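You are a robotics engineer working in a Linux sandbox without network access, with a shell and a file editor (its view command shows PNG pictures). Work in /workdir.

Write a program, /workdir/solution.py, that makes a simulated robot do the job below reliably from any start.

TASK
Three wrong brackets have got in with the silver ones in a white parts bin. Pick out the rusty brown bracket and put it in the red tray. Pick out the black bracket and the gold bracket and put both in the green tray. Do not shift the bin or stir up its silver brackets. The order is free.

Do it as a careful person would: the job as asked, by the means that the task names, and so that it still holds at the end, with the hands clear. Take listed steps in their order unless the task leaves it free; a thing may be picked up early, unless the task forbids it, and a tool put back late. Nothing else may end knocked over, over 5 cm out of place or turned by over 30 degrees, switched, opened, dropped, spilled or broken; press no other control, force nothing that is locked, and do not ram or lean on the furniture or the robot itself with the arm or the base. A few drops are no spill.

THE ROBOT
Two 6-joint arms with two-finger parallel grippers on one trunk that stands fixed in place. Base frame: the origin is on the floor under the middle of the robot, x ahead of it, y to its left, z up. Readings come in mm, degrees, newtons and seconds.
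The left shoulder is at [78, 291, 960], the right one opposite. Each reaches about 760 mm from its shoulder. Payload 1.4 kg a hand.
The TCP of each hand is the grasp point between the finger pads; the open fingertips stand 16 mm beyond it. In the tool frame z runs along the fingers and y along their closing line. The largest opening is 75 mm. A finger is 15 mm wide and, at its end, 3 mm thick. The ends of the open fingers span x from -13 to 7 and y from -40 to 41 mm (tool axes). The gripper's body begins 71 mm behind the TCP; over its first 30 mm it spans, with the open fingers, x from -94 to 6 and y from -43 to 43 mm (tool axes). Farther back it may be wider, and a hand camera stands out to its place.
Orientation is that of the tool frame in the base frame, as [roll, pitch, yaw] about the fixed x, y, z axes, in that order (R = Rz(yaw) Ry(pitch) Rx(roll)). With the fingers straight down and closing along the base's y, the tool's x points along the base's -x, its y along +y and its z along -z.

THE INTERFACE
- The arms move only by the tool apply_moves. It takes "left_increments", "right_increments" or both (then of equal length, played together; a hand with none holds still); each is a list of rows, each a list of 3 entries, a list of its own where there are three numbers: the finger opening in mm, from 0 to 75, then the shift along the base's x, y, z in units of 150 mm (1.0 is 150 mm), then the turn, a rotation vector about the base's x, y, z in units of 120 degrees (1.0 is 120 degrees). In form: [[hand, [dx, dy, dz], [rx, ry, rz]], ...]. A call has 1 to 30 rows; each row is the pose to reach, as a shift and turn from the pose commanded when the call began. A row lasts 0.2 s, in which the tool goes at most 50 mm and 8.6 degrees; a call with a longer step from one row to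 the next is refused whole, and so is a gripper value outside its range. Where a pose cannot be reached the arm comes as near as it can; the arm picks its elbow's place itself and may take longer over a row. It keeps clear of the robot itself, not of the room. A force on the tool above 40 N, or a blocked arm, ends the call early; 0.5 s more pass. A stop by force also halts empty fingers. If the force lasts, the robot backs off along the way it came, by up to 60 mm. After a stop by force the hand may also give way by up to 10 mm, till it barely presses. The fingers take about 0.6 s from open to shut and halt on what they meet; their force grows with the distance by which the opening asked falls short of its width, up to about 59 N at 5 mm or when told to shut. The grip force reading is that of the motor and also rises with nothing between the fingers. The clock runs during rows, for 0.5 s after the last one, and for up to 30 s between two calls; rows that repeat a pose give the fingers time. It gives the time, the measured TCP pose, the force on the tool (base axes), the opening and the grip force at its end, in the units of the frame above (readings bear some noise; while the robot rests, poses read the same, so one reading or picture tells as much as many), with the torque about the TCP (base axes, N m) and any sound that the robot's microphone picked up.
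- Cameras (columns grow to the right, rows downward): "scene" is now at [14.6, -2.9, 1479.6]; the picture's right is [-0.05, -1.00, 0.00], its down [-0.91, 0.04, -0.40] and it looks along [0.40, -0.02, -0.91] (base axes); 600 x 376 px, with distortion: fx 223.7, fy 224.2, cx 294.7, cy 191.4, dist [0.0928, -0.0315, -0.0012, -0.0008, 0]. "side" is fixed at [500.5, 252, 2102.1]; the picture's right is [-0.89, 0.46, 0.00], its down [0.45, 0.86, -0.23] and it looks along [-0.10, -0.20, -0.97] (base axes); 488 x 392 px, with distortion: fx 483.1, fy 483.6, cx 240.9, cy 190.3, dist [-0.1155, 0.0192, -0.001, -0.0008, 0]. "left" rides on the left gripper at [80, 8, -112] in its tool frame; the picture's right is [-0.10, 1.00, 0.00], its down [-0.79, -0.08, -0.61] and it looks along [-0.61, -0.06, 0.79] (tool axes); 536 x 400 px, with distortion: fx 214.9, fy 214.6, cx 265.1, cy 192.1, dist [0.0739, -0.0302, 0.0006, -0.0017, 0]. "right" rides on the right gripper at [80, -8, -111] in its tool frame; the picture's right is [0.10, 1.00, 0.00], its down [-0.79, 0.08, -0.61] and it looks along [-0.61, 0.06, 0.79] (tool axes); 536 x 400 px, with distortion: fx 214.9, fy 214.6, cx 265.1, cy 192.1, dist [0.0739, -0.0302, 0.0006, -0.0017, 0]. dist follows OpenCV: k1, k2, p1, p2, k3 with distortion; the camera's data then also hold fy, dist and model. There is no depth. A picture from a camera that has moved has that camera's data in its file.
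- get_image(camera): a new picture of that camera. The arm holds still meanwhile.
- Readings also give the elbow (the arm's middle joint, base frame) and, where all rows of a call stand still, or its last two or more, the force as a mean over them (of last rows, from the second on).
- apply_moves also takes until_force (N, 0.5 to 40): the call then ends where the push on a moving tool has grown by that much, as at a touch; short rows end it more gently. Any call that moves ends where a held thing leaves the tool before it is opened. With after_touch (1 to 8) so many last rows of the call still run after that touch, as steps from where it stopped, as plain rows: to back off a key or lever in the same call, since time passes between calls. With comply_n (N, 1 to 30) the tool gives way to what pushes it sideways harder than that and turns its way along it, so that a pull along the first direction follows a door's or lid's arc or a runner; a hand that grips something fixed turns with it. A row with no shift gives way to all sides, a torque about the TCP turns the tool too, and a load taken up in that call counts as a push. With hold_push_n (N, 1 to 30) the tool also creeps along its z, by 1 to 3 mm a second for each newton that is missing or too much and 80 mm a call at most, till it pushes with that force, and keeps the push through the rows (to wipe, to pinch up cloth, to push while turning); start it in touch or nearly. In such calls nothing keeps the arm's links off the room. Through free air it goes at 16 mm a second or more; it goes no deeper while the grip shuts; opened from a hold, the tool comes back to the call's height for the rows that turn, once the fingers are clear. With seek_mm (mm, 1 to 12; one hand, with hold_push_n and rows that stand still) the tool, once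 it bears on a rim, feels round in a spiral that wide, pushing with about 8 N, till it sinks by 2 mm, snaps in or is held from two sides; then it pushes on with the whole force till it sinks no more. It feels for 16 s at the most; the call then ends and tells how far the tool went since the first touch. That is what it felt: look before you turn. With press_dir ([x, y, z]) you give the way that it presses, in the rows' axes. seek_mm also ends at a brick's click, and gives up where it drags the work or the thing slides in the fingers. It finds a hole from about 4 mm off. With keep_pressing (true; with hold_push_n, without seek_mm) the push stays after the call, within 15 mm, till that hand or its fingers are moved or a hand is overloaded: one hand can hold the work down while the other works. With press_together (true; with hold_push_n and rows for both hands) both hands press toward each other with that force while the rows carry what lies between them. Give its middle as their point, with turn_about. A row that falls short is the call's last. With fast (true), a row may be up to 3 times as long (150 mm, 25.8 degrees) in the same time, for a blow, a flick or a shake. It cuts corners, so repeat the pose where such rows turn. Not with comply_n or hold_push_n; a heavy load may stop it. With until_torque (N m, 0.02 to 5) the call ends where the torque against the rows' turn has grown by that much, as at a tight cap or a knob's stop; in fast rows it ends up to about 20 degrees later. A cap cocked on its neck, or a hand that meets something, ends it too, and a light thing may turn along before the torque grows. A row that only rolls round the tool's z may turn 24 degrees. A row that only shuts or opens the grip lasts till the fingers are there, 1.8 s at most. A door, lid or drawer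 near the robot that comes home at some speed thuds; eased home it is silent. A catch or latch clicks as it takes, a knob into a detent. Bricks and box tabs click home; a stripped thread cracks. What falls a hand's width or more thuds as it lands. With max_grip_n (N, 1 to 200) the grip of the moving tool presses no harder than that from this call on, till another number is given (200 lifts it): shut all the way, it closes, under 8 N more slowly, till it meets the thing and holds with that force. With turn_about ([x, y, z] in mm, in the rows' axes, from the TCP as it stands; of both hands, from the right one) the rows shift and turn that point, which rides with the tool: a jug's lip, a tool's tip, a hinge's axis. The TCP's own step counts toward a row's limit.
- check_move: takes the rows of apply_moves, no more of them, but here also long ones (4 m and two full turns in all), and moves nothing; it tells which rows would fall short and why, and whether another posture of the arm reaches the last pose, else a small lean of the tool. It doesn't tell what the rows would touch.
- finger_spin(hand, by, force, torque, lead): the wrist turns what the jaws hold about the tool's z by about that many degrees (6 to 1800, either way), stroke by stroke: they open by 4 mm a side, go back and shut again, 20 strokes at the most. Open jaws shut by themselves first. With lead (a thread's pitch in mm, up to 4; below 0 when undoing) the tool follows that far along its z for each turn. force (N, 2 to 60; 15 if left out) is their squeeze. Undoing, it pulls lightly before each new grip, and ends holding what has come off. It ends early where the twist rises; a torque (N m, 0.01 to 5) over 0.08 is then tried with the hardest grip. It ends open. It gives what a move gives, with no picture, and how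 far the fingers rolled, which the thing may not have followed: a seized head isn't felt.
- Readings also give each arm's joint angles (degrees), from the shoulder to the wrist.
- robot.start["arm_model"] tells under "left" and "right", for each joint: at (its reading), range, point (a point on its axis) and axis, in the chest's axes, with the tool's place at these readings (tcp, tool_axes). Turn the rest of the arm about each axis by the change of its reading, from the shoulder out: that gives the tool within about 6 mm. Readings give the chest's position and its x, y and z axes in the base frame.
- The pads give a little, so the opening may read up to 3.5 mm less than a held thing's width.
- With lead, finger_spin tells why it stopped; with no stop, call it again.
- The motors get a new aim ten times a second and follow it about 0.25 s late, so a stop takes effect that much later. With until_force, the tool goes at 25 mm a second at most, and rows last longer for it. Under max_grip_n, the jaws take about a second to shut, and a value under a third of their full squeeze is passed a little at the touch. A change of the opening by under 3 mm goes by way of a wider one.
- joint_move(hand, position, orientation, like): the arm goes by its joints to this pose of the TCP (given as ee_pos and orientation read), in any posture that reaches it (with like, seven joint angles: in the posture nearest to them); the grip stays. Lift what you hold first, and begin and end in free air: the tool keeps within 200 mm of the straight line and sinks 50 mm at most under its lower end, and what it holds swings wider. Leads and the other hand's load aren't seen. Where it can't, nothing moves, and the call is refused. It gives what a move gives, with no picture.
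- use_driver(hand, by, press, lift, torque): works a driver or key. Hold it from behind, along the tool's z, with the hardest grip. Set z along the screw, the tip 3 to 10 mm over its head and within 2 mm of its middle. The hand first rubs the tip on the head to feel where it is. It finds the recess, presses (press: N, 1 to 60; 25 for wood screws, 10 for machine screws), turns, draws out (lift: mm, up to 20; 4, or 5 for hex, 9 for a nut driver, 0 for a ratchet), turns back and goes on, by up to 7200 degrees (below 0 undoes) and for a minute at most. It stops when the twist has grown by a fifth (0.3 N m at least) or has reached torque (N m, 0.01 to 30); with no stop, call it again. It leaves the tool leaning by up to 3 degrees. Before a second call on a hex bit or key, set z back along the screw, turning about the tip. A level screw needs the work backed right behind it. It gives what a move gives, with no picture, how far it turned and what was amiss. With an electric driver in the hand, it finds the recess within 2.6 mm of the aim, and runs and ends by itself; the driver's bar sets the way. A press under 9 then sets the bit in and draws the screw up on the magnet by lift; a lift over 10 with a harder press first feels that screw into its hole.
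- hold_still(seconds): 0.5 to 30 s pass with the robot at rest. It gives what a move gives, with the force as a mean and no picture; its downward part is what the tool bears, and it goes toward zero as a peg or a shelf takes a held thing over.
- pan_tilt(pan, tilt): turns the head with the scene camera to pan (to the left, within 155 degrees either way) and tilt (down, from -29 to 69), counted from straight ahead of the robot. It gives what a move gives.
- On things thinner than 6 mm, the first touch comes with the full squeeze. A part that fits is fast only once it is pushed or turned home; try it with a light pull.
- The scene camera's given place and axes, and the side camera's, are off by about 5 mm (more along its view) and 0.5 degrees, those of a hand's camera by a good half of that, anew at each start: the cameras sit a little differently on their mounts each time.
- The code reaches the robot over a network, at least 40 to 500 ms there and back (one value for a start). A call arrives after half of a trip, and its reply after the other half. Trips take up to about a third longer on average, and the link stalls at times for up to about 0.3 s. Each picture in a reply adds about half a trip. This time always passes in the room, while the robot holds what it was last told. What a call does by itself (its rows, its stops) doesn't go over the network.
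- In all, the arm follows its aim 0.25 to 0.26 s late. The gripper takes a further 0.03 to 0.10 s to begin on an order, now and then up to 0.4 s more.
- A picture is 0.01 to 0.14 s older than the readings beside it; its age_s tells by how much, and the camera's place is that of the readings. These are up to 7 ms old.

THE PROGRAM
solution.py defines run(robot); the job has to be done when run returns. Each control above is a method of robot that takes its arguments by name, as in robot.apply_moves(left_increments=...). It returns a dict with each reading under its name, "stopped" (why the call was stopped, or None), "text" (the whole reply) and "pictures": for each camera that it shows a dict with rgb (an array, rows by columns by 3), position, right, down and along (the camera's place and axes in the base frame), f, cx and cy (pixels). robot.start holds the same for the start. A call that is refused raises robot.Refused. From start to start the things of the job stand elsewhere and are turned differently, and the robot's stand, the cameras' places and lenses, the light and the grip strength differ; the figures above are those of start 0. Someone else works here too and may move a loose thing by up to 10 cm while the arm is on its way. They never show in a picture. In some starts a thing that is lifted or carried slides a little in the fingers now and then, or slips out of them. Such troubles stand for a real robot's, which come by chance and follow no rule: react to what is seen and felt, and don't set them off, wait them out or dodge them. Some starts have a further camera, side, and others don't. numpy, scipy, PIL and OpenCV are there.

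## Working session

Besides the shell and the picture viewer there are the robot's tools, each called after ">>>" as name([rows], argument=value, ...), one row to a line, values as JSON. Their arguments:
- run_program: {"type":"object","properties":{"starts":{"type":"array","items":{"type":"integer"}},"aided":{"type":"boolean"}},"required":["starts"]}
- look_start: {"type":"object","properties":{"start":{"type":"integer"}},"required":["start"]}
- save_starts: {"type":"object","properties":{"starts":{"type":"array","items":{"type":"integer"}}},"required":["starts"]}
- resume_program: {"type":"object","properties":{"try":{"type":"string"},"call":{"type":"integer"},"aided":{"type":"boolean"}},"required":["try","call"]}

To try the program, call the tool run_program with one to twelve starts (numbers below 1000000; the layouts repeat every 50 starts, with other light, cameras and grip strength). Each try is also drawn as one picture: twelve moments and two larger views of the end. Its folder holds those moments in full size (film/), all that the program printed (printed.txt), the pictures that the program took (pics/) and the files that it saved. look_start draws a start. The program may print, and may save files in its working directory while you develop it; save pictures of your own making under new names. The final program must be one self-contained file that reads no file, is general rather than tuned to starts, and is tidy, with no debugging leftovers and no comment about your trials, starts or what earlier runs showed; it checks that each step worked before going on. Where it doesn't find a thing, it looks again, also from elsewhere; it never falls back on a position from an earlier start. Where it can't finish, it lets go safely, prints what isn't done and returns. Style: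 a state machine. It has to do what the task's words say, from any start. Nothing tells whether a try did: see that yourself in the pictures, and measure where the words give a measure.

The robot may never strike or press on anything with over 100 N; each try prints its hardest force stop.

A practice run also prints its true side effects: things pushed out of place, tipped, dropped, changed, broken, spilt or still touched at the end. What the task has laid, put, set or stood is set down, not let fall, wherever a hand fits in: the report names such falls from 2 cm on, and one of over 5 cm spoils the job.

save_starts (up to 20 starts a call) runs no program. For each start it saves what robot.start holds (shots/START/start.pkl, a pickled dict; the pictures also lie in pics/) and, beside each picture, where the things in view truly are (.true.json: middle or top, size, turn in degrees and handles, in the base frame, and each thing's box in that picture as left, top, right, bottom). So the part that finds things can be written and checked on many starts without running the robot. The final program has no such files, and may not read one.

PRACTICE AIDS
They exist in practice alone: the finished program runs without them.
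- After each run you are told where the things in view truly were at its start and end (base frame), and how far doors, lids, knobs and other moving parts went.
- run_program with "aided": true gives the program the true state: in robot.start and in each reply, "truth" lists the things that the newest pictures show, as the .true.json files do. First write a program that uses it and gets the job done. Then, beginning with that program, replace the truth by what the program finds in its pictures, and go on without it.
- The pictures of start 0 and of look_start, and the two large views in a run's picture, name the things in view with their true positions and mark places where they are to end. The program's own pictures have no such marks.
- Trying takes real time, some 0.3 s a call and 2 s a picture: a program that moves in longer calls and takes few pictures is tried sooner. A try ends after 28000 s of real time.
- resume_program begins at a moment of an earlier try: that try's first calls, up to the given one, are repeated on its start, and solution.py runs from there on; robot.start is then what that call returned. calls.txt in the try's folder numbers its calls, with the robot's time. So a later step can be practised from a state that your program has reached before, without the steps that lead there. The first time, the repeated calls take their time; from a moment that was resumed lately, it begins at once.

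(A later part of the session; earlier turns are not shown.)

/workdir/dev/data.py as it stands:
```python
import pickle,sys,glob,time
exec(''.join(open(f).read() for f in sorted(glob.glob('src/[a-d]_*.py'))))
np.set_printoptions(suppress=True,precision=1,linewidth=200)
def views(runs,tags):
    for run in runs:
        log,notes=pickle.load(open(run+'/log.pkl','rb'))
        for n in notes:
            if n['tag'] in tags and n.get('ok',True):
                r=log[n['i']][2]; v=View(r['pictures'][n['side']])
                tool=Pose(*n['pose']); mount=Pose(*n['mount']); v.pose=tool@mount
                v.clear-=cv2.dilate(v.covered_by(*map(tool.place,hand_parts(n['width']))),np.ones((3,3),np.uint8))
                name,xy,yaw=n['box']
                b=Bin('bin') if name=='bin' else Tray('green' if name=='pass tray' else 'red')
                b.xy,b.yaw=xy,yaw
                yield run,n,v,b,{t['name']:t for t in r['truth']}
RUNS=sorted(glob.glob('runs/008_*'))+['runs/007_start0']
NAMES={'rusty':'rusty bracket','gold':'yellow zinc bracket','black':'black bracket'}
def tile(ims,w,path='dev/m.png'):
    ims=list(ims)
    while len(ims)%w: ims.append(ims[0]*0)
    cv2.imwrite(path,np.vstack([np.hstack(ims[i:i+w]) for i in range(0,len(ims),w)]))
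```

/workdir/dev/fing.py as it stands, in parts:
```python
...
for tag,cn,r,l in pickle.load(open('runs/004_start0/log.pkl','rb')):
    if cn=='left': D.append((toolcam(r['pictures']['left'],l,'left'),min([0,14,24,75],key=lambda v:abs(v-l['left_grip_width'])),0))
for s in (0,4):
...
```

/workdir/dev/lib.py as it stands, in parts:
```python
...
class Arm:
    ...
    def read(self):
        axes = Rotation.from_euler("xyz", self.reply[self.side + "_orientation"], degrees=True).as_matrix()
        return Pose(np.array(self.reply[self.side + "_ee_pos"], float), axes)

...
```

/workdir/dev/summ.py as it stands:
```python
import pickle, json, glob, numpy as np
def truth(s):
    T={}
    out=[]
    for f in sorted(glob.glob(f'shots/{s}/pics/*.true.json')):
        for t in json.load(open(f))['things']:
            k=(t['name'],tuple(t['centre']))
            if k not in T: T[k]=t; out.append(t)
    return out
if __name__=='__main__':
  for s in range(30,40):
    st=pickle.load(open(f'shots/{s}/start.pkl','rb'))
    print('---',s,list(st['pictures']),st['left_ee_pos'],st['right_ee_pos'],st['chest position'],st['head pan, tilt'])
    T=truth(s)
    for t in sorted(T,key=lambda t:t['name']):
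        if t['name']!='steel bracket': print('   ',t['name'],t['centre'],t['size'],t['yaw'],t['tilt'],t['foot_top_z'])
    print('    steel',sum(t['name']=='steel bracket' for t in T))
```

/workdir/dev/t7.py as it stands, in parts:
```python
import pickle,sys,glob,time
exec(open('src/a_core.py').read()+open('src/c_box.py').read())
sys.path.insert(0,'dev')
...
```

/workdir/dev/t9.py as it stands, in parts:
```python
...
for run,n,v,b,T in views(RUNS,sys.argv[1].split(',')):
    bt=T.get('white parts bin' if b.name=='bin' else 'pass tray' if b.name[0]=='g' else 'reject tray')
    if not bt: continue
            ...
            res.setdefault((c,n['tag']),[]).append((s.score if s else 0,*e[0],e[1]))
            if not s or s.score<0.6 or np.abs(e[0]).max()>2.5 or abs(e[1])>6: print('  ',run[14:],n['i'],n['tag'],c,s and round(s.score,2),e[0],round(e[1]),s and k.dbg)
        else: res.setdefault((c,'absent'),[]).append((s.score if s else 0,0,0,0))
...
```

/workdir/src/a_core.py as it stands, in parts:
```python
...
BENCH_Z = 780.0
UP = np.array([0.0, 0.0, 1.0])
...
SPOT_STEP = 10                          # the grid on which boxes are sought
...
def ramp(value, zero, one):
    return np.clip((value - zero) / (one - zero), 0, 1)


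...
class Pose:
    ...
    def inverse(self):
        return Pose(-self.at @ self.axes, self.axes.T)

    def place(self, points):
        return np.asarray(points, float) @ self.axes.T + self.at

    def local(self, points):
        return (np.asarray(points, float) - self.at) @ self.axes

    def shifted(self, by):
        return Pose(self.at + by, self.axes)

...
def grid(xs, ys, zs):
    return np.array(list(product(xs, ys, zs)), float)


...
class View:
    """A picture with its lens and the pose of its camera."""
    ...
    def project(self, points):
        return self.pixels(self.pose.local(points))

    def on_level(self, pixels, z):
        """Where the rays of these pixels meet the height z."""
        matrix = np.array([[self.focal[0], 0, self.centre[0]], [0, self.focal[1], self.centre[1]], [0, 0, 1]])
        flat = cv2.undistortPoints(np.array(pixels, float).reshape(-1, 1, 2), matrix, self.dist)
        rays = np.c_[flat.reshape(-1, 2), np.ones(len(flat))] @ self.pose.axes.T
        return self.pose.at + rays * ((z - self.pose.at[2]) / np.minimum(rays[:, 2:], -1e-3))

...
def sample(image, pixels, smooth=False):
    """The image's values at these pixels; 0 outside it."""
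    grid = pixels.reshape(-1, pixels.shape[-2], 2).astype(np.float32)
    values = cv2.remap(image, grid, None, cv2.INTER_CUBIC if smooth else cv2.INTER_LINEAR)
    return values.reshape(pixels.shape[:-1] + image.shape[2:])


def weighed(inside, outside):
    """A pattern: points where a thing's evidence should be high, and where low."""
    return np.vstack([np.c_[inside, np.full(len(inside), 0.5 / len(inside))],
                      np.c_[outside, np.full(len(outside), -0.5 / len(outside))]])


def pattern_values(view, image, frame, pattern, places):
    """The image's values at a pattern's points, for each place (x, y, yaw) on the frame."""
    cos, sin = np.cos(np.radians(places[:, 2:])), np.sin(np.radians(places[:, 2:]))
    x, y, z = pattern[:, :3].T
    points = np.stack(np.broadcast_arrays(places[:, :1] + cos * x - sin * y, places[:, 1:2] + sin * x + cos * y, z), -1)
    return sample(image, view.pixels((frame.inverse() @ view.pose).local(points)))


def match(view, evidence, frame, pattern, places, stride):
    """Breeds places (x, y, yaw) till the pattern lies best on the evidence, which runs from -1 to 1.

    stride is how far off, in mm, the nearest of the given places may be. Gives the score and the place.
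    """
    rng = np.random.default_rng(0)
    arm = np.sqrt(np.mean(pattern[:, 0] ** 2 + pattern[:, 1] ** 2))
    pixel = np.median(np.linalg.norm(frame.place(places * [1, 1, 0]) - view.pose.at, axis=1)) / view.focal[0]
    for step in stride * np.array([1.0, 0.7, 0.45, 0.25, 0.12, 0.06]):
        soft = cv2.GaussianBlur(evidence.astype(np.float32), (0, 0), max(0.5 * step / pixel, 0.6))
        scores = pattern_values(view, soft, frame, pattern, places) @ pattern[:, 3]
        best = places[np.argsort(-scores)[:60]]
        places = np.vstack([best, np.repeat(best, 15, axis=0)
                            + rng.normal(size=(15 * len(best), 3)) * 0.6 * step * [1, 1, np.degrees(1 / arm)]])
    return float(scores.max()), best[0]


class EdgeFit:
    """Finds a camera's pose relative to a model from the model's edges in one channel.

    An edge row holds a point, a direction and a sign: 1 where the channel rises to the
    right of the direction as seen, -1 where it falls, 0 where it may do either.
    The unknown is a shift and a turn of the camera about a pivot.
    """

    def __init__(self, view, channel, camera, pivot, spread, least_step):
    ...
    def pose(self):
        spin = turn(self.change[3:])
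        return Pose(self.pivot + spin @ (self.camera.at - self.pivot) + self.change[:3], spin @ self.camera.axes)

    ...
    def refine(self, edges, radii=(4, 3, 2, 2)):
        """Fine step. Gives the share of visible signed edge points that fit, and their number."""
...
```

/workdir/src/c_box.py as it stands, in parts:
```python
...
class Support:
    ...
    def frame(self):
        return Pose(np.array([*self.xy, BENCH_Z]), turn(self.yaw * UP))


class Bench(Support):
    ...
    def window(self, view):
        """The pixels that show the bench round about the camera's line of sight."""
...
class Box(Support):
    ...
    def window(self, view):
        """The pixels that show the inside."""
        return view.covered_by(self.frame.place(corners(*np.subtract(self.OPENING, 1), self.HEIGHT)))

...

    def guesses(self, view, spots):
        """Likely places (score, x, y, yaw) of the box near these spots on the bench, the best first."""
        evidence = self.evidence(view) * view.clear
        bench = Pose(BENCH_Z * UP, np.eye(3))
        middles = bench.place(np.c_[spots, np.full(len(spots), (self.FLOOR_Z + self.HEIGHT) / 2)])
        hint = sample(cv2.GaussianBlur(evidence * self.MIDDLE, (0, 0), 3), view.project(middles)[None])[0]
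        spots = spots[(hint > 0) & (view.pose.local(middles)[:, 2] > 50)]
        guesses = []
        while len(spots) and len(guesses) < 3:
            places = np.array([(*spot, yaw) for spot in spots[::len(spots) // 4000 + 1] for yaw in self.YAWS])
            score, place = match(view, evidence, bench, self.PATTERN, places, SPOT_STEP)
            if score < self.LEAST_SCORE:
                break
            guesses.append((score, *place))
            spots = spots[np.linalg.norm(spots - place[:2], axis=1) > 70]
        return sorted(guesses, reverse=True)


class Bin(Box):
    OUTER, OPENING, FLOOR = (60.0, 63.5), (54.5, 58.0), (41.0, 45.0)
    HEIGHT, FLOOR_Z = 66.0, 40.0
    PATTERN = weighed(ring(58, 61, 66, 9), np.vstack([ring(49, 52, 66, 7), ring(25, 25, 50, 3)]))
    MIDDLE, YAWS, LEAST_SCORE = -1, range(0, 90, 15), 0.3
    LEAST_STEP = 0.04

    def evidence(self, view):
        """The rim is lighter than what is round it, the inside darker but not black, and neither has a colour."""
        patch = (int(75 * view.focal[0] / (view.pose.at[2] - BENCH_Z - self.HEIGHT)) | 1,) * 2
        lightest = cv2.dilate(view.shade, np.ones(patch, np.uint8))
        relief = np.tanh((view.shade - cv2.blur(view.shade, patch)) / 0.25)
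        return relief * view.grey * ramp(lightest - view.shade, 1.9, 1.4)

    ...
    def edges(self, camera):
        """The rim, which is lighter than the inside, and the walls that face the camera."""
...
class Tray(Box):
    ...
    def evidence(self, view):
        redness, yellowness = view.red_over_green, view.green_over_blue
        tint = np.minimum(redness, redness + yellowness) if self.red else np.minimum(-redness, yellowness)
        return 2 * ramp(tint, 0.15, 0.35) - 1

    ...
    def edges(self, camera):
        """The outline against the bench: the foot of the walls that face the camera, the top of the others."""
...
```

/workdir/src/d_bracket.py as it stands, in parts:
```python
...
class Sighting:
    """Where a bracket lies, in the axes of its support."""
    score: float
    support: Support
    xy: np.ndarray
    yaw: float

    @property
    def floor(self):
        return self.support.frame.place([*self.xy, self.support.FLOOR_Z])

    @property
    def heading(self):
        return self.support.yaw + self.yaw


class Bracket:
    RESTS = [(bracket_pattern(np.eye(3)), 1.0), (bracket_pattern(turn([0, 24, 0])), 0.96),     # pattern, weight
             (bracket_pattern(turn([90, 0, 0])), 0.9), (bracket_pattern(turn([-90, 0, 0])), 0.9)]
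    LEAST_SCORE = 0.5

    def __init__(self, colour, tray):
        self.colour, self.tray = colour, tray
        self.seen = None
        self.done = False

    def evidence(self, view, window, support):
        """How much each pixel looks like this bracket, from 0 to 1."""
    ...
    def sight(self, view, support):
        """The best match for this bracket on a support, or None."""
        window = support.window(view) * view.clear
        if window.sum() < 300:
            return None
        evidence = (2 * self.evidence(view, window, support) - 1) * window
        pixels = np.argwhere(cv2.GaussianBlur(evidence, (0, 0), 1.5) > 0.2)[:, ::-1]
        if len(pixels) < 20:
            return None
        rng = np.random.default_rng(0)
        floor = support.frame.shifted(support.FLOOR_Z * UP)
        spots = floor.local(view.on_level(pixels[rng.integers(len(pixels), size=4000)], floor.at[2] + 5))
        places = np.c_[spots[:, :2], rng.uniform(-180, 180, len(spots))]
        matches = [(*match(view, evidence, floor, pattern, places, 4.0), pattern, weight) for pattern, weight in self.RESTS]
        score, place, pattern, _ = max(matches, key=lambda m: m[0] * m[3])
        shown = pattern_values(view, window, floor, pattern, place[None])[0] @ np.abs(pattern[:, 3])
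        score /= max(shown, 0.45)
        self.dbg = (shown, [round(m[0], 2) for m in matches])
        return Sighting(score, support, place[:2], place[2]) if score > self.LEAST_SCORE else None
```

```bash
cd /workdir; python - <<'E'
s=open('src/a_core.py').read()
a=s.index('def weighed'); b=s.index('class EdgeFit')
s=s[:a]+'''def weighed(inside, outside):
    """A pattern: points where a thing's evidence should be high, and where low, with their weights."""
    return np.vstack([np.c_[inside, np.full(len(inside), 1 / len(inside))],
                      np.c_[outside, np.full(len(outside), -1 / len(outside))]])


@dataclass
class Match:
    merit: float            # for ranking matches in one picture
    contrast: float         # 1 where all that is in view agrees with the pattern, 0 for no likeness
    xy: np.ndarray
    yaw: float


def match(view, evidence, window, frame, pattern, places, stride):
    """Breeds places (x, y, yaw) on a frame till a pattern lies best on the evidence within the window.

    The evidence runs from 0 to 1. stride is how far off, in mm, the nearest of the given places may be.
    """
    rng = np.random.default_rng(0)
    camera = frame.inverse() @ view.pose
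    x, y, z, weights = pattern.T
    jitter = 0.6 * np.array([1, 1, np.degrees(1 / np.sqrt(np.mean(x * x + y * y)))])
    pixel = np.median(np.linalg.norm(places * [1, 1, 0] - camera.at, axis=1)) / view.focal[0]
    layers = np.dstack([evidence * window, window]).astype(np.float32)
    for step in stride * np.array([1.0, 0.7, 0.45, 0.25, 0.12, 0.06]):
        cos, sin = np.cos(np.radians(places[:, 2:])), np.sin(np.radians(places[:, 2:]))
        points = np.broadcast_arrays(places[:, :1] + cos * x - sin * y, places[:, 1:2] + sin * x + cos * y, z)
        values = sample(cv2.GaussianBlur(layers, (0, 0), max(0.5 * step / pixel, 0.6)),
                        view.pixels(camera.local(np.stack(points, axis=-1))))
        contrast, shown = values[..., 0] @ weights, values[..., 1] @ np.maximum(weights, 0)
        order = np.argsort(0.35 * shown - contrast)[:60]
        best = places[order]
        places = np.vstack([best, np.repeat(best, 15, axis=0) + rng.normal(size=(15 * len(best), 3)) * step * jitter])
    contrast, shown = contrast[order[0]], shown[order[0]]
    return Match(contrast - 0.35 * shown, contrast / max(shown, 0.45), best[0, :2], best[0, 2])


'''+s[b:]
open('src/a_core.py','w').write(s)

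s=open('src/c_box.py').read()
a=s.index('    def guesses'); b=s.index('class Bin')
s=s[:a]+'''    def matches(self, view, spots):
        """Up to three likely places of the box near these spots on the bench."""
        evidence = self.evidence(view)
        bench = Pose(BENCH_Z * UP, np.eye(3))
        middles = bench.place(np.c_[spots, np.full(len(spots), (self.FLOOR_Z + self.HEIGHT) / 2)])
        hints = cv2.GaussianBlur((evidence - 0.5) * self.MIDDLE * view.clear, (0, 0), 3)
        spots = spots[(sample(hints, view.project(middles)[None])[0] > 0) & (view.pose.local(middles)[:, 2] > 50)]
        found = []
        while len(spots) and len(found) < 3:
            places = np.array([(*spot, yaw) for spot in spots[::len(spots) // 4000 + 1] for yaw in self.YAWS])
            best = match(view, evidence, view.clear, bench, self.PATTERN, places, SPOT_STEP)
            if best.contrast < self.LEAST_CONTRAST:
                break
            found.append(best)
            spots = spots[np.linalg.norm(spots - best.xy, axis=1) > 70]
        return found


'''+s[b:]
s=s.replace('LEAST_SCORE','LEAST_CONTRAST')
s=s.replace("return relief * view.grey * ramp(lightest - view.shade, 1.9, 1.4)","return 0.5 + 0.5 * relief * view.grey * ramp(lightest - view.shade, 1.9, 1.4)")
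s=s.replace("return 2 * ramp(tint, 0.15, 0.35) - 1","return ramp(tint, 0.15, 0.35)")
open('src/c_box.py','w').write(s)

s=open('src/d_bracket.py').read()
a=s.index('        evidence = (2 *')
s=s[:a]+'''        evidence = self.evidence(view, window, support)
        pixels = np.argwhere(cv2.GaussianBlur(evidence * window, (0, 0), 1.5) > 0.6)[:, ::-1]
        if len(pixels) < 20:
            return None
        rng = np.random.default_rng(0)
        floor = support.frame.shifted(support.FLOOR_Z * UP)
        spots = floor.local(view.on_level(pixels[rng.integers(len(pixels), size=4000)], floor.at[2] + 5))
        places = np.c_[spots[:, :2] + rng.normal(size=(len(spots), 2)) * 3, rng.uniform(-180, 180, len(spots))]
        best, _ = max(((match(view, evidence, window, floor, pattern, places, 4.0), weight)
                       for pattern, weight in self.RESTS), key=lambda pair: pair[0].merit * pair[1])
        return Sighting(best.contrast, support, best.xy, best.yaw) if best.contrast > self.LEAST_CONTRAST else None
'''
s=s.replace('LEAST_SCORE','LEAST_CONTRAST').replace("    score: float","    contrast: float")
open('src/d_bracket.py','w').write(s)
E
sed -i 's/LEAST_SCORE/LEAST_CONTRAST/; s/s\.score/s.contrast/g; s/,s and k.dbg//' dev/t9.py
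time python dev/t9.py calib,hover,mid
```

```text
   1 10 hover rusty 0.83 [4.4 0.2] 2
   1 10 hover gold 0.75 [ 4.3 -0.5] -7
   1 10 hover black 0.73 [ 9.3 -0.6] 0
   1 12 mid rusty 0.94 [8.3 0.2] 2
   1 12 mid gold 0.72 [-2.4  0.9] -20
   1 12 mid black 0.73 [10.2 -0.6] -3
   10 6 calib rusty 0.9 [7. 0.] 1
   10 6 calib black 0.8 [11.8 -1.1] -3
   10 10 hover rusty 0.93 [11.5  0.2] 2
   10 10 hover gold 0.79 [ 6.3 -1. ] -8
   10 10 hover black 0.86 [10.4 -1.1] -5
   10 12 mid rusty 0.88 [14.7  0.2] 3
   10 12 mid gold 0.73 [17.6 -2.9] -16
   10 12 mid black 0.72 [18.4 -1.8] -6
   10 40 mid black 0.71 [ 1.9 -1.2] 11
   15 12 mid gold 0.82 [ 3.1 -0.5] -1
   15 12 mid black 0.74 [3.2 0.2] 2
   15 37 mid gold 0.91 [ 3.2 -0.6] -1
   2 12 mid gold 0.81 [ 2.6 -0.4] -1
   2 12 mid black 0.81 [ 9.6 -1.2] -3
   2 40 mid black 0.65 [17.4  0.7] 2
   2 65 mid black 0.83 [ 4.1 -0.3] -2
   27 6 calib rusty 0.91 [7.4 0.6] 5
   27 6 calib black 0.64 [ 8.8 -0.3] 6
   27 10 hover rusty 0.94 [10.4  0.4] 2
   27 10 hover gold 0.8 [ 5.  -0.4] -8
   27 10 hover black 0.69 [18.8 -1.1] -13
   27 12 mid rusty 0.84 [14.6  0.5] 3
   27 12 mid gold 0.76 [17.2 -2.2] -16
   27 12 mid black 0.75 [11.4 -1. ] -1
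   28 12 mid black 0.64 [5.8 0.2] 1
   3 6 calib black 0.75 [ 9.9 -0.3] -1
   3 10 hover rusty 0.85 [5.2 0.2] 2
   3 10 hover black 0.81 [10.8 -0.7] -3
   3 12 mid rusty 0.93 [10.1  0.4] 3
   3 12 mid gold 0.75 [ 5.3 -0.1] -6
   3 12 mid black 0.79 [ 9.9 -0.7] -4
   39 12 mid gold 0.82 [ 3.4 -0.9] -2
   5 6 calib rusty 0.93 [ 7.9 -0.2] 0
   5 6 calib gold 0.62 [5.8 0.7] -6
   5 6 calib black 0.69 [13.6 -1.5] -7
   5 10 hover rusty 0.95 [10.1  0.1] 2
   5 10 hover gold 0.75 [ 5.1 -0.3] -9
   5 10 hover black 0.8 [ 9.8 -1.1] -7
   5 12 mid rusty 0.84 [16.   0.5] 1
   5 12 mid gold 0.77 [18.8 -2.6] -17
   5 12 mid black 0.65 [20.4 -1.9] -5
   5 38 hover black 0.61 [ 5.1 -0.8] 6
   5 40 mid gold 0.72 [ 9.8 -0.7] -3
   5 40 mid black 0.69 [ 9.5 -0.1] 7
   5 63 hover black 0.8 [ 3.  -0.6] -3
   5 65 mid black 0.82 [ 7.4 -0.6] -2
   8 6 calib rusty 0.91 [7.4 0. ] 3
   8 6 calib black 0.66 [ 9.9 -1.3] -1
   8 10 hover rusty 0.93 [11.7  0.2] 1
   8 10 hover gold 0.8 [ 6.3 -0.9] -9
   8 10 hover black 0.79 [ 9.1 -1. ] -4
   8 12 mid rusty 0.83 [15.8  0.4] 3
   8 12 mid gold 0.8 [18.4 -3. ] -17
   8 12 mid black 0.74 [20.1 -2. ] -6
   8 36 calib black 0.65 [ 7.7 -2.2] 15
   8 40 hover black 0.66 [ 1.1 -3.1] 19
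   8 42 mid gold 0.76 [ 9.  -0.5] -2
   8 42 mid black 0.6 [ 9.2 -0.2] 7
   8 65 mid black 0.82 [ 6.5 -0.7] 0
   0 12 mid gold 0.82 [ 3.4 -0.5] -1
('black', 'calib') 18 score min 0.64 med 0.80 max 0.91 err med [ 0.3 -0.4 -0.4] absmax [13.6  2.2 15.1]
('black', 'hover') 36 score min 0.61 med 0.83 max 0.96 err med [ 0.9 -0.6 -0.9] absmax [18.8  3.1 18.6]
('black', 'mid') 33 score min 0.60 med 0.78 max 0.96 err med [ 1.5 -0.6 -0.8] absmax [20.4  2.  11.1]
('gold', 'absent') 24 score min 0.00 med 0.00 max 0.49 err med [0. 0. 0.] absmax [0. 0. 0.]
('gold', 'calib') 18 score min 0.62 med 0.85 max 0.90 err med [ 1.3 -0.4 -0.8] absmax [5.8 0.7 6.4]
('gold', 'hover') 23 score min 0.75 med 0.88 max 0.94 err med [ 1.4 -0.4 -0.8] absmax [6.3 1.  9.2]
('gold', 'mid') 22 score min 0.72 med 0.82 max 0.95 err med [ 2.8 -0.5 -1.7] absmax [18.8  3.  19.9]
('rusty', 'absent') 54 score min 0.00 med 0.00 max 0.00 err med [0. 0. 0.] absmax [0 0 0]
('rusty', 'calib') 11 score min 0.90 med 0.96 max 0.97 err med [-0.4 -0.  -0.1] absmax [7.9 0.7 4.5]
('rusty', 'hover') 11 score min 0.83 med 0.93 max 0.95 err med [4.4 0.1 1.4] absmax [11.7  0.4  2.3]
('rusty', 'mid') 11 score min 0.83 med 0.94 max 0.98 err med [8.3 0.2 1.6] absmax [16.   0.5  3. ]
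real	1m26.656s
user	1m13.755s
sys	0m7.606s
```

```bash
cd /workdir; cat > dev/t10.py <<'E'
from data import *
from summ import truth
sp=grid(range(-100,800,10),range(-900,900,10),[0])[:,:2]
d=np.minimum(np.linalg.norm(sp-[60,300],axis=1),np.linalg.norm(sp-[60,-300],axis=1)); sp=sp[(d<700)&(d>150)&(np.linalg.norm(sp,axis=1)>250)]
Bin.LEAST_CONTRAST=0.25
def test(tag,pic,T):
    v=View(pic); s=tag; b=Bin('bin'); t=T['white parts bin']
    for q in b.matches(v,sp):
        e=np.linalg.norm(q.xy-t['centre'][:2]); b.xy,b.yaw=q.xy,q.yaw
        cam=b.frame.inverse()@v.pose
        fit=EdgeFit(v,v.shade,cam,np.array([0,0,66.]),[3,3,2,.3,.3,2],b.LEAST_STEP)
        sh=fit.refine(b.edges(cam),(2,1.5,1.5))
        w=b.window(v); px=(np.linalg.norm(cam.at)/v.focal[0])**2
        ar=[(Bracket(c,None).evidence(v,w,b)*w).sum()*px for c in ('gold','rusty')]
        s+=' | %s %.2f sh %.2f g %3d r %3d'%('OK' if e<25 else '--',q.contrast,sh[0],*ar)
    print(s)
for run in RUNS[:10]:
    log,notes=pickle.load(open(run+'/log.pkl','rb'))
    T={t['name']:t for t in truth(int(run[14:]))}
    test('%4s'%run[14:],log[4][2]['pictures']['scene'],T)
    if run[-1] in '89': test('side',log[0][2]['pictures']['side'],T)
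    test(' end',log[-1][2]['pictures']['scene'],{t['name']:t for t in log[-1][2]['truth']+[T['white parts bin']][:run[14:]!='10']} if run[14:]!='10' else {'white parts bin':{'centre':[541,102]}})
z=[]
for s in range(40):
    st=pickle.load(open(f'shots/{s}/start.pkl','rb')); z.append([st['left_ee_pos'][2],st['right_ee_pos'][2],st['left_grip_width'],*st['head pan, tilt']])
print(np.min(z,0),np.max(z,0))
E
python dev/t10.py; grep -h "^calib [lr]" runs/008*/printed.txt | awk '{print $NF}' | xargs
```

```text
   1 | OK 0.52 sh 1.00 g 1177 r 499 | -- 0.44 sh 0.43 g   0 r   0 | -- 0.44 sh 0.83 g 305 r   0
 end | OK 0.58 sh 1.00 g 291 r   0 | -- 0.41 sh 0.41 g   0 r   0 | -- 0.44 sh 0.69 g 343 r   0
  10 | OK 0.55 sh 1.00 g 830 r 376 | -- 0.50 sh 0.66 g   0 r   0 | -- 0.47 sh 0.42 g   0 r   0
 end | OK 0.55 sh 0.63 g 118 r   0 | -- 0.50 sh 0.64 g   0 r   0 | -- 0.38 sh 0.44 g   0 r   0
  15 | OK 0.55 sh 1.00 g 885 r 371 | -- 0.50 sh 0.48 g   0 r   0 | -- 0.47 sh 0.52 g   0 r   0
 end | OK 0.60 sh 1.00 g  40 r   0 | -- 0.47 sh 0.62 g   0 r   0 | -- 0.47 sh 0.51 g   0 r   0
   2 | OK 0.52 sh 1.00 g 785 r 399 | -- 0.48 sh 0.77 g   0 r   0 | -- 0.39 sh 0.50 g   0 r   0
 end | OK 0.58 sh 1.00 g  20 r   0 | -- 0.48 sh 0.78 g   0 r   0 | -- 0.42 sh 0.47 g   0 r   0
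  27 | OK 0.54 sh 1.00 g 805 r 360 | -- 0.48 sh 0.80 g   0 r   0 | -- 0.49 sh 0.51 g   0 r   0
 end | OK 0.59 sh 1.00 g  19 r   0 | -- 0.49 sh 0.78 g   0 r   0 | -- 0.48 sh 0.60 g   0 r   0
  28 | OK 0.57 sh 1.00 g 779 r 380 | -- 0.30 sh 0.34 g   0 r   0
side | -- 0.47 sh 0.43 g   0 r   0 | -- 0.44 sh 0.32 g   0 r   0 | -- 0.33 sh 0.66 g   0 r   0
 end | OK 0.62 sh 1.00 g  10 r   0
   3 | OK 0.54 sh 1.00 g 1050 r 435 | -- 0.50 sh 0.71 g   0 r   0 | -- 0.50 sh 0.59 g   0 r   0
 end | OK 0.60 sh 1.00 g 226 r   0 | -- 0.50 sh 0.78 g   0 r   0 | -- 0.47 sh 0.54 g   0 r   0
  39 | OK 0.55 sh 0.64 g 1035 r 419 | -- 0.48 sh 0.56 g   0 r   0
side | -- 0.49 sh 0.55 g  36 r   0 | OK 0.42 sh 0.73 g 804 r 511 | -- 0.32 sh 0.60 g   0 r   0
 end | OK 0.60 sh 0.63 g 120 r   0 | -- 0.49 sh 0.57 g   0 r   0
   5 | OK 0.54 sh 1.00 g 779 r 357 | -- 0.48 sh 0.72 g   0 r   0 | -- 0.38 sh 0.47 g   0 r   0
 end | OK 0.59 sh 1.00 g  78 r   0 | -- 0.48 sh 0.72 g   0 r   0 | -- 0.44 sh 0.47 g   0 r   0
   8 | OK 0.51 sh 1.00 g 857 r 368 | -- 0.47 sh 0.70 g   0 r   0 | -- 0.42 sh 0.60 g   0 r  32
side | OK 0.62 sh 1.00 g 1257 r 513 | -- 0.41 sh 0.49 g   0 r   0 | -- 0.25 sh 0.39 g   0 r   0
 end | OK 0.57 sh 1.00 g 125 r   0 | -- 0.47 sh 0.71 g   0 r   0 | -- 0.39 sh 0.55 g   0 r   0
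[998.7 998.5  74.6 -45.   43.3] [1028.6 1030.8   75.3   45.5   68.8]
0.93 0.99 0.82 0.99 0.93 0.95 0.97 0.86 0.89 0.99 0.96 0.97 0.89 0.83 0.95 0.83 0.99
```

```bash
cd /workdir && ls -la . src dev && cat src/a_core.py
```

```text
.:
total 40
drwxr-xr-x  9 agent agent 4096 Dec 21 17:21 .
drwxr-xr-x 22 root  root  4096 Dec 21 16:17 ..
drwxr-xr-x  2 agent agent 4096 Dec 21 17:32 dev
drwxr-xr-x  2 agent agent 4096 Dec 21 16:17 pics
drwxr-xr-x 22 agent agent 4096 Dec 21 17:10 runs
drwxr-xr-x 42 agent agent 4096 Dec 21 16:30 shots
-rw-r--r--  1 agent agent 2310 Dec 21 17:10 solution.py
drwxr-xr-x  2 agent agent 4096 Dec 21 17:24 src
drwxr-xr-x  2 agent agent 4096 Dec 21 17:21 src_old
drwxr-xr-x  3 agent agent 4096 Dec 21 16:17 start0

dev:
total 183424
drwxr-xr-x 2 agent agent      4096 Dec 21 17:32 .
drwxr-xr-x 9 agent agent      4096 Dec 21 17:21 ..
-rw-r--r-- 1 agent agent      1662 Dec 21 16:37 an1.py
-rw-r--r-- 1 agent agent      1220 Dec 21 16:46 an2.py
-rw-r--r-- 1 agent agent      1605 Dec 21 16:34 base.py
-rw-r--r-- 1 agent agent       721 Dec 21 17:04 calls.py
-rw-r--r-- 1 agent agent      1161 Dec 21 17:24 data.py
-rw-r--r-- 1 agent agent       618 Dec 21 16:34 exp1.py
-rw-r--r-- 1 agent agent       778 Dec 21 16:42 exp2.py
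-rw-r--r-- 1 agent agent      4137 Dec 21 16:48 fing.pkl
-rw-r--r-- 1 agent agent      3968 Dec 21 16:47 fing.py
-rw-r--r-- 1 agent agent      3621 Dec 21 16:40 fit0.py
-rw-r--r-- 1 agent agent      3850 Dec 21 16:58 gather.py
-rw-r--r-- 1 agent agent     27700 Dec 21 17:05 gather_full.py
-rw-r--r-- 1 agent agent      2377 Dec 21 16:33 kin.py
-rw-r--r-- 1 agent agent     23493 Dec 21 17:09 lib.py
-rw-r--r-- 1 agent agent   1469693 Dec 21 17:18 m.png
-rw-r--r-- 1 agent agent   1736010 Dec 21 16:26 m2.png
-rw-r--r-- 1 agent agent      1028 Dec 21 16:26 m2.py
-rw-r--r-- 1 agent agent        84 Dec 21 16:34 mk.sh
-rw-r--r-- 1 agent agent       356 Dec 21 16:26 mont.py
-rw-r--r-- 1 agent agent       521 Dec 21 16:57 seq.py
-rw-r--r-- 1 agent agent       762 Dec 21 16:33 summ.py
-rw-r--r-- 1 agent agent      1191 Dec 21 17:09 t1.py
-rw-r--r-- 1 agent agent      1525 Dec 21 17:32 t10.py
-rw-r--r-- 1 agent agent       953 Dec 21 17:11 t2.py
-rw-r--r-- 1 agent agent       406 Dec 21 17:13 t3.py
-rw-r--r-- 1 agent agent      1687 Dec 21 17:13 t4.py
-rw-r--r-- 1 agent agent      1864 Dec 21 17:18 t5.py
-rw-r--r-- 1 agent agent      1165 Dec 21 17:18 t6.py
-rw-r--r-- 1 agent agent      1217 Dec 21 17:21 t7.py
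-rw-r--r-- 1 agent agent       214 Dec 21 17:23 t8.py
-rw-r--r-- 1 agent agent      1214 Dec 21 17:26 t9.py
-rw-r--r-- 1 agent agent 184434269 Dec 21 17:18 trayd.pkl
-rw-r--r-- 1 agent agent      1529 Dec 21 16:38 vis.py
-rw-r--r-- 1 agent agent       460 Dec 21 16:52 wrap.py

src:
total 48
drwxr-xr-x 2 agent agent  4096 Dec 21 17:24 .
drwxr-xr-x 9 agent agent  4096 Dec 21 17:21 ..
-rw-r--r-- 1 agent agent 13425 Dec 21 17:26 a_core.py
-rw-r--r-- 1 agent agent 10858 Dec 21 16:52 b_arm.py
-rw-r--r-- 1 agent agent  6118 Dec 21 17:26 c_box.py
-rw-r--r-- 1 agent agent  3270 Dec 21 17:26 d_bracket.py
"""Sort the three wrong brackets out of the white bin: rusty to red, gold and black to green.

The joints are soft and their readings are off, so every fine move is made relative to
what the hand's camera sees: the outline of the fingers gives the camera's place on the
hand, and the edges of the bin or of a tray give the hand's true place over them.
Lengths are in mm and angles in degrees.
"""
from dataclasses import dataclass
from enum import Enum, auto
from itertools import product

import cv2
import numpy as np
from scipy.spatial.transform import Rotation

BENCH_Z = 780.0
UP = np.array([0.0, 0.0, 1.0])
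TIP = np.array([6.5, 0.0, 15.7])        # the fingertips' lowest corner, tool axes
WIDE_OPEN = 75.0
SPOT_STEP = 10                          # the grid on which boxes are sought


# ---------------------------------------------------------------- geometry

def turn(vector):
    return Rotation.from_rotvec(vector, degrees=True).as_matrix()


def turn_of(matrix):
    return Rotation.from_matrix(matrix).as_rotvec(degrees=True)


def heading(yaw):
    return np.array([np.cos(np.radians(yaw)), np.sin(np.radians(yaw)), 0.0])


def bearing(vector):
    return float(np.degrees(np.arctan2(vector[1], vector[0])))


def wrap(angle, period=360.0):
    return (angle + period / 2) % period - period / 2


def ramp(value, zero, one):
    return np.clip((value - zero) / (one - zero), 0, 1)


def tool_axes(yaw, lean, roll=0.0):
    """Fingers down, leaning toward the heading yaw and closing across it."""
    return turn(yaw * UP) @ turn([roll, 0, 0]) @ turn([0, -lean, 0]) @ np.diag([-1.0, 1.0, -1.0])


@dataclass
class Pose:
    at: np.ndarray
    axes: np.ndarray

    def __matmul__(self, other):
        return Pose(self.at + self.axes @ other.at, self.axes @ other.axes)

    def inverse(self):
        return Pose(-self.at @ self.axes, self.axes.T)

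    def place(self, points):
        return np.asarray(points, float) @ self.axes.T + self.at

    def local(self, points):
        return (np.asarray(points, float) - self.at) @ self.axes

    def shifted(self, by):
        return Pose(self.at + by, self.axes)

    def toward(self, other, share, about):
        """The pose on the way to another one, along an arc round the upright through about."""
        swing = wrap(bearing(other.at - about) - bearing(self.at - about))
        back, on = turn(-swing * UP), turn(share * swing * UP)
        return Pose(about + on @ ((1 - share) * (self.at - about) + share * back @ (other.at - about)),
                    on @ turn(share * turn_of(back @ other.axes @ self.axes.T)) @ self.axes)


def tip_pose(tip, axes):
    """The pose of the tool that has its fingertips at tip."""
    return Pose(np.asarray(tip, float) - axes @ TIP, axes)


def segment(start, end, count):
    """Points along a straight edge, each with the edge's direction."""
    start, end = np.array(start, float), np.array(end, float)
    points = start + np.linspace(0.06, 0.94, count)[:, None] * (end - start)
    return np.hstack([points, np.tile((end - start) / np.linalg.norm(end - start), (count, 1))])


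def corners(half_x, half_y, z):
    return np.array([[-half_x, -half_y, z], [half_x, -half_y, z],
                     [half_x, half_y, z], [-half_x, half_y, z]], float)


def ring(half_x, half_y, z, count):
    """Points round a level rectangle, count to a side."""
    ends = corners(half_x, half_y, z)
    return np.vstack([segment(ends[i - 1], ends[i], count)[:, :3] for i in range(4)])


def grid(xs, ys, zs):
    return np.array(list(product(xs, ys, zs)), float)


# ---------------------------------------------------------------- pictures

class View:
    """A picture with its lens and the pose of its camera."""

    def __init__(self, picture):
        self.rgb = np.asarray(picture["rgb"], np.float32)
        self.focal = np.array([picture["f"], picture.get("fy", picture["f"])], float)
        self.centre = np.array([picture["cx"], picture["cy"]], float)
        self.dist = np.array(picture.get("dist", np.zeros(5)), float)
        axes = np.array([picture["right"], picture["down"], picture["along"]], float).T
        self.pose = Pose(np.array(picture["position"], float), turn(turn_of(axes)))
        self.shade = np.log(self.rgb.mean(axis=2) + 10)
        logs = np.log(self.rgb + 4)
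        tints = logs[..., :2] - logs[..., 1:]
        tints -= np.median(tints[self.shade >= np.median(self.shade)], axis=0)      # takes out the colour cast
        self.red_over_green, self.green_over_blue = tints[..., 0], tints[..., 1]
        self.grey = ramp(np.abs(tints).max(axis=2), 0.35, 0.2)
        self.clear = np.ones(self.shade.shape, np.float32)      # 0 where the hand is in the way

    def pixels(self, seen):
        """Pixels of points that are given in the camera's axes."""
        depth = np.maximum(seen[..., 2], 1.0)
        x, y = seen[..., 0] / depth, seen[..., 1] / depth
        r = np.minimum(x * x + y * y, 2.8)
        k1, k2, p1, p2, k3 = self.dist
        gain = 1 + r * (k1 + r * (k2 + r * k3))
        bent = np.stack([x * gain + 2 * p1 * x * y + p2 * (r + 2 * x * x),
                         y * gain + p1 * (r + 2 * y * y) + 2 * p2 * x * y], axis=-1)
        return np.clip(bent * self.focal + self.centre, -4000, 4000)

    def project(self, points):
        return self.pixels(self.pose.local(points))

    def on_level(self, pixels, z):
        """Where the rays of these pixels meet the height z."""
        matrix = np.array([[self.focal[0], 0, self.centre[0]], [0, self.focal[1], self.centre[1]], [0, 0, 1]])
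        flat = cv2.undistortPoints(np.array(pixels, float).reshape(-1, 1, 2), matrix, self.dist)
        rays = np.c_[flat.reshape(-1, 2), np.ones(len(flat))] @ self.pose.axes.T
        return self.pose.at + rays * ((z - self.pose.at[2]) / np.minimum(rays[:, 2:], -1e-3))

    def covered_by(self, *point_sets):
        """The pixels within the hulls of these sets of points, as 1 among 0."""
        mask = np.zeros(self.shade.shape, np.uint8)
        for points in point_sets:
            if self.pose.local(points)[:, 2].min() > 5:
                cv2.fillConvexPoly(mask, cv2.convexHull(np.round(self.project(points) * 8).astype(np.int32)), 1, shift=3)
        return mask


def sample(image, pixels, smooth=False):
    """The image's values at these pixels; 0 outside it."""
    grid = pixels.reshape(-1, pixels.shape[-2], 2).astype(np.float32)
    values = cv2.remap(image, grid, None, cv2.INTER_CUBIC if smooth else cv2.INTER_LINEAR)
    return values.reshape(pixels.shape[:-1] + image.shape[2:])


def weighed(inside, outside):
    """A pattern: points where a thing's evidence should be high, and where low, with their weights."""
    return np.vstack([np.c_[inside, np.full(len(inside), 1 / len(inside))],
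                      np.c_[outside, np.full(len(outside), -1 / len(outside))]])


@dataclass
class Match:
    merit: float            # for ranking matches in one picture
    contrast: float         # 1 where all that is in view agrees with the pattern, 0 for no likeness
    xy: np.ndarray
    yaw: float


def match(view, evidence, window, frame, pattern, places, stride):
    """Breeds places (x, y, yaw) on a frame till a pattern lies best on the evidence within the window.

    The evidence runs from 0 to 1. stride is how far off, in mm, the nearest of the given places may be.
    """
    rng = np.random.default_rng(0)
    camera = frame.inverse() @ view.pose
    x, y, z, weights = pattern.T
    jitter = 0.6 * np.array([1, 1, np.degrees(1 / np.sqrt(np.mean(x * x + y * y)))])
    pixel = np.median(np.linalg.norm(places * [1, 1, 0] - camera.at, axis=1)) / view.focal[0]
    layers = np.dstack([evidence * window, window]).astype(np.float32)
    for step in stride * np.array([1.0, 0.7, 0.45, 0.25, 0.12, 0.06]):
        cos, sin = np.cos(np.radians(places[:, 2:])), np.sin(np.radians(places[:, 2:]))
        points = np.broadcast_arrays(places[:, :1] + cos * x - sin * y, places[:, 1:2] + sin * x + cos * y, z)
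        values = sample(cv2.GaussianBlur(layers, (0, 0), max(0.5 * step / pixel, 0.6)),
                        view.pixels(camera.local(np.stack(points, axis=-1))))
        contrast, shown = values[..., 0] @ weights, values[..., 1] @ np.maximum(weights, 0)
        order = np.argsort(0.35 * shown - contrast)[:60]
        best = places[order]
        places = np.vstack([best, np.repeat(best, 15, axis=0) + rng.normal(size=(15 * len(best), 3)) * step * jitter])
    contrast, shown = contrast[order[0]], shown[order[0]]
    return Match(contrast - 0.35 * shown, contrast / max(shown, 0.45), best[0, :2], best[0, 2])


class EdgeFit:
    """Finds a camera's pose relative to a model from the model's edges in one channel.

    An edge row holds a point, a direction and a sign: 1 where the channel rises to the
    right of the direction as seen, -1 where it falls, 0 where it may do either.
    The unknown is a shift and a turn of the camera about a pivot.
    """

    def __init__(self, view, channel, camera, pivot, spread, least_step):
        self.view, self.channel, self.camera = view, channel, camera
        self.pivot, self.spread, self.least_step = pivot, np.array(spread, float), least_step
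        self.change = np.zeros(6)

    def pose(self):
        spin = turn(self.change[3:])
        return Pose(self.pivot + spin @ (self.camera.at - self.pivot) + self.change[:3], spin @ self.camera.axes)

    def _project(self, points, changes):
        spins = turn(changes[:, 3:])
        places = self.pivot + spins @ (self.camera.at - self.pivot) + changes[:, :3]
        return self.view.pixels((points[None] - places[:, None]) @ (spins @ self.camera.axes))

    def _normals(self, edges, changes):
        pixels = self._project(edges[:, :3], changes)
        along = self._project(edges[:, :3] + edges[:, 3:6], changes) - pixels
        along /= np.linalg.norm(along, axis=-1, keepdims=True) + 1e-9
        return pixels, np.stack([-along[..., 1], along[..., 0]], axis=-1)

    def search(self, edges, reach=1.0):
        """Coarse step: breeds the changes whose edges lie best on the picture's."""
        rng = np.random.default_rng(0)
        changes = self.change + rng.normal(size=(3000, 6)) * self.spread * reach
        changes[0] = self.change
        for blur, jitter in ((3.0, 0.3), (2.2, 0.2), (1.6, 0.1), (1.2, 0.05), (1.2, 0.0)):
            soft = cv2.GaussianBlur(self.channel, (0, 0), blur)
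            slope = np.dstack([cv2.Sobel(soft, -1, 1, 0), cv2.Sobel(soft, -1, 0, 1)])
            slope *= self.view.clear[..., None] * blur / (8 * self.least_step)
            pixels, normals = self._normals(edges, changes)
            rise = (sample(slope, pixels) * normals).sum(axis=-1)
            rise = np.where(edges[:, 6] == 0, 0.5 * np.abs(rise), rise * edges[:, 6])
            score = np.tanh(rise / 2).sum(axis=1) - 0.1 * ((changes / self.spread) ** 2).sum(axis=1)
            best = changes[np.argsort(-score)[:40]]
            changes = np.vstack([best, np.repeat(best, 25, axis=0)
                                 + rng.normal(size=(1000, 6)) * self.spread * reach * jitter])
        self.change = best[0]

    def _measure(self, edges, radius):
        pixels, normals = (a[0] for a in self._normals(edges, self.change[None]))
        steps = np.arange(-radius - 0.75, radius + 0.76, 0.25)
        across = pixels[:, None] + normals[:, None] * steps[:, None]
        along = normals[:, None, ::-1] * [1, -1]
        profile = np.mean([sample(self.channel, across + k * along, True) for k in (-1, 0, 1)], axis=0)
        rise = profile[:, 6:] - profile[:, :-6]
        rise = np.where(edges[:, 6:] == 0, np.abs(rise), rise * edges[:, 6:])
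        peak = rise.argmax(axis=1)
        inner = np.clip(peak, 1, rise.shape[1] - 2)
        before, top, after = (rise[np.arange(len(edges)), inner + k] for k in (-1, 0, 1))
        offset = steps[inner + 3] + 0.125 * (before - after) / np.minimum(before - 2 * top + after, -1e-9)
        visible = sample(self.view.clear, across * 1.0).min(axis=1) > 0.99
        found = visible & (peak == inner) & (top > self.least_step)
        return pixels + normals * offset[:, None], normals, visible, found

    def refine(self, edges, radii=(4, 3, 2, 2)):
        """Fine step. Gives the share of visible signed edge points that fit, and their number."""
        nudges = np.vstack([np.zeros(6), 0.01 * np.eye(6)])
        for radius in radii:
            marks, normals, visible, found = self._measure(edges, radius)
            for _ in range(5):
                misses = ((self._project(edges[:, :3], self.change + nudges) - marks) * normals).sum(axis=-1)
                slopes = np.c_[(misses[1:] - misses[0]).T / 0.01, edges[:, 6]]
                weights = found / (0.25 + (misses[0] / (0.25 * radius)) ** 2 * 0.25)
                prior = 1 / np.append(self.spread, 0.3) ** 2       # the last unknown is the edges' bloom
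                step = np.linalg.solve(slopes.T @ (slopes * weights[:, None]) + np.diag(prior),
                                       slopes.T @ (weights * misses[0]) + prior * np.append(self.change, 0))
                self.change = self.change - step[:6]
        signed = visible & (edges[:, 6] != 0)
        good = int((signed & found & (np.abs(misses[0]) < 1.0)).sum())
        return good / max(int(signed.sum()), 1), good


def signed(rows, sign):
    rows = np.vstack(rows)
    return np.c_[rows, np.full(len(rows), sign)]
```

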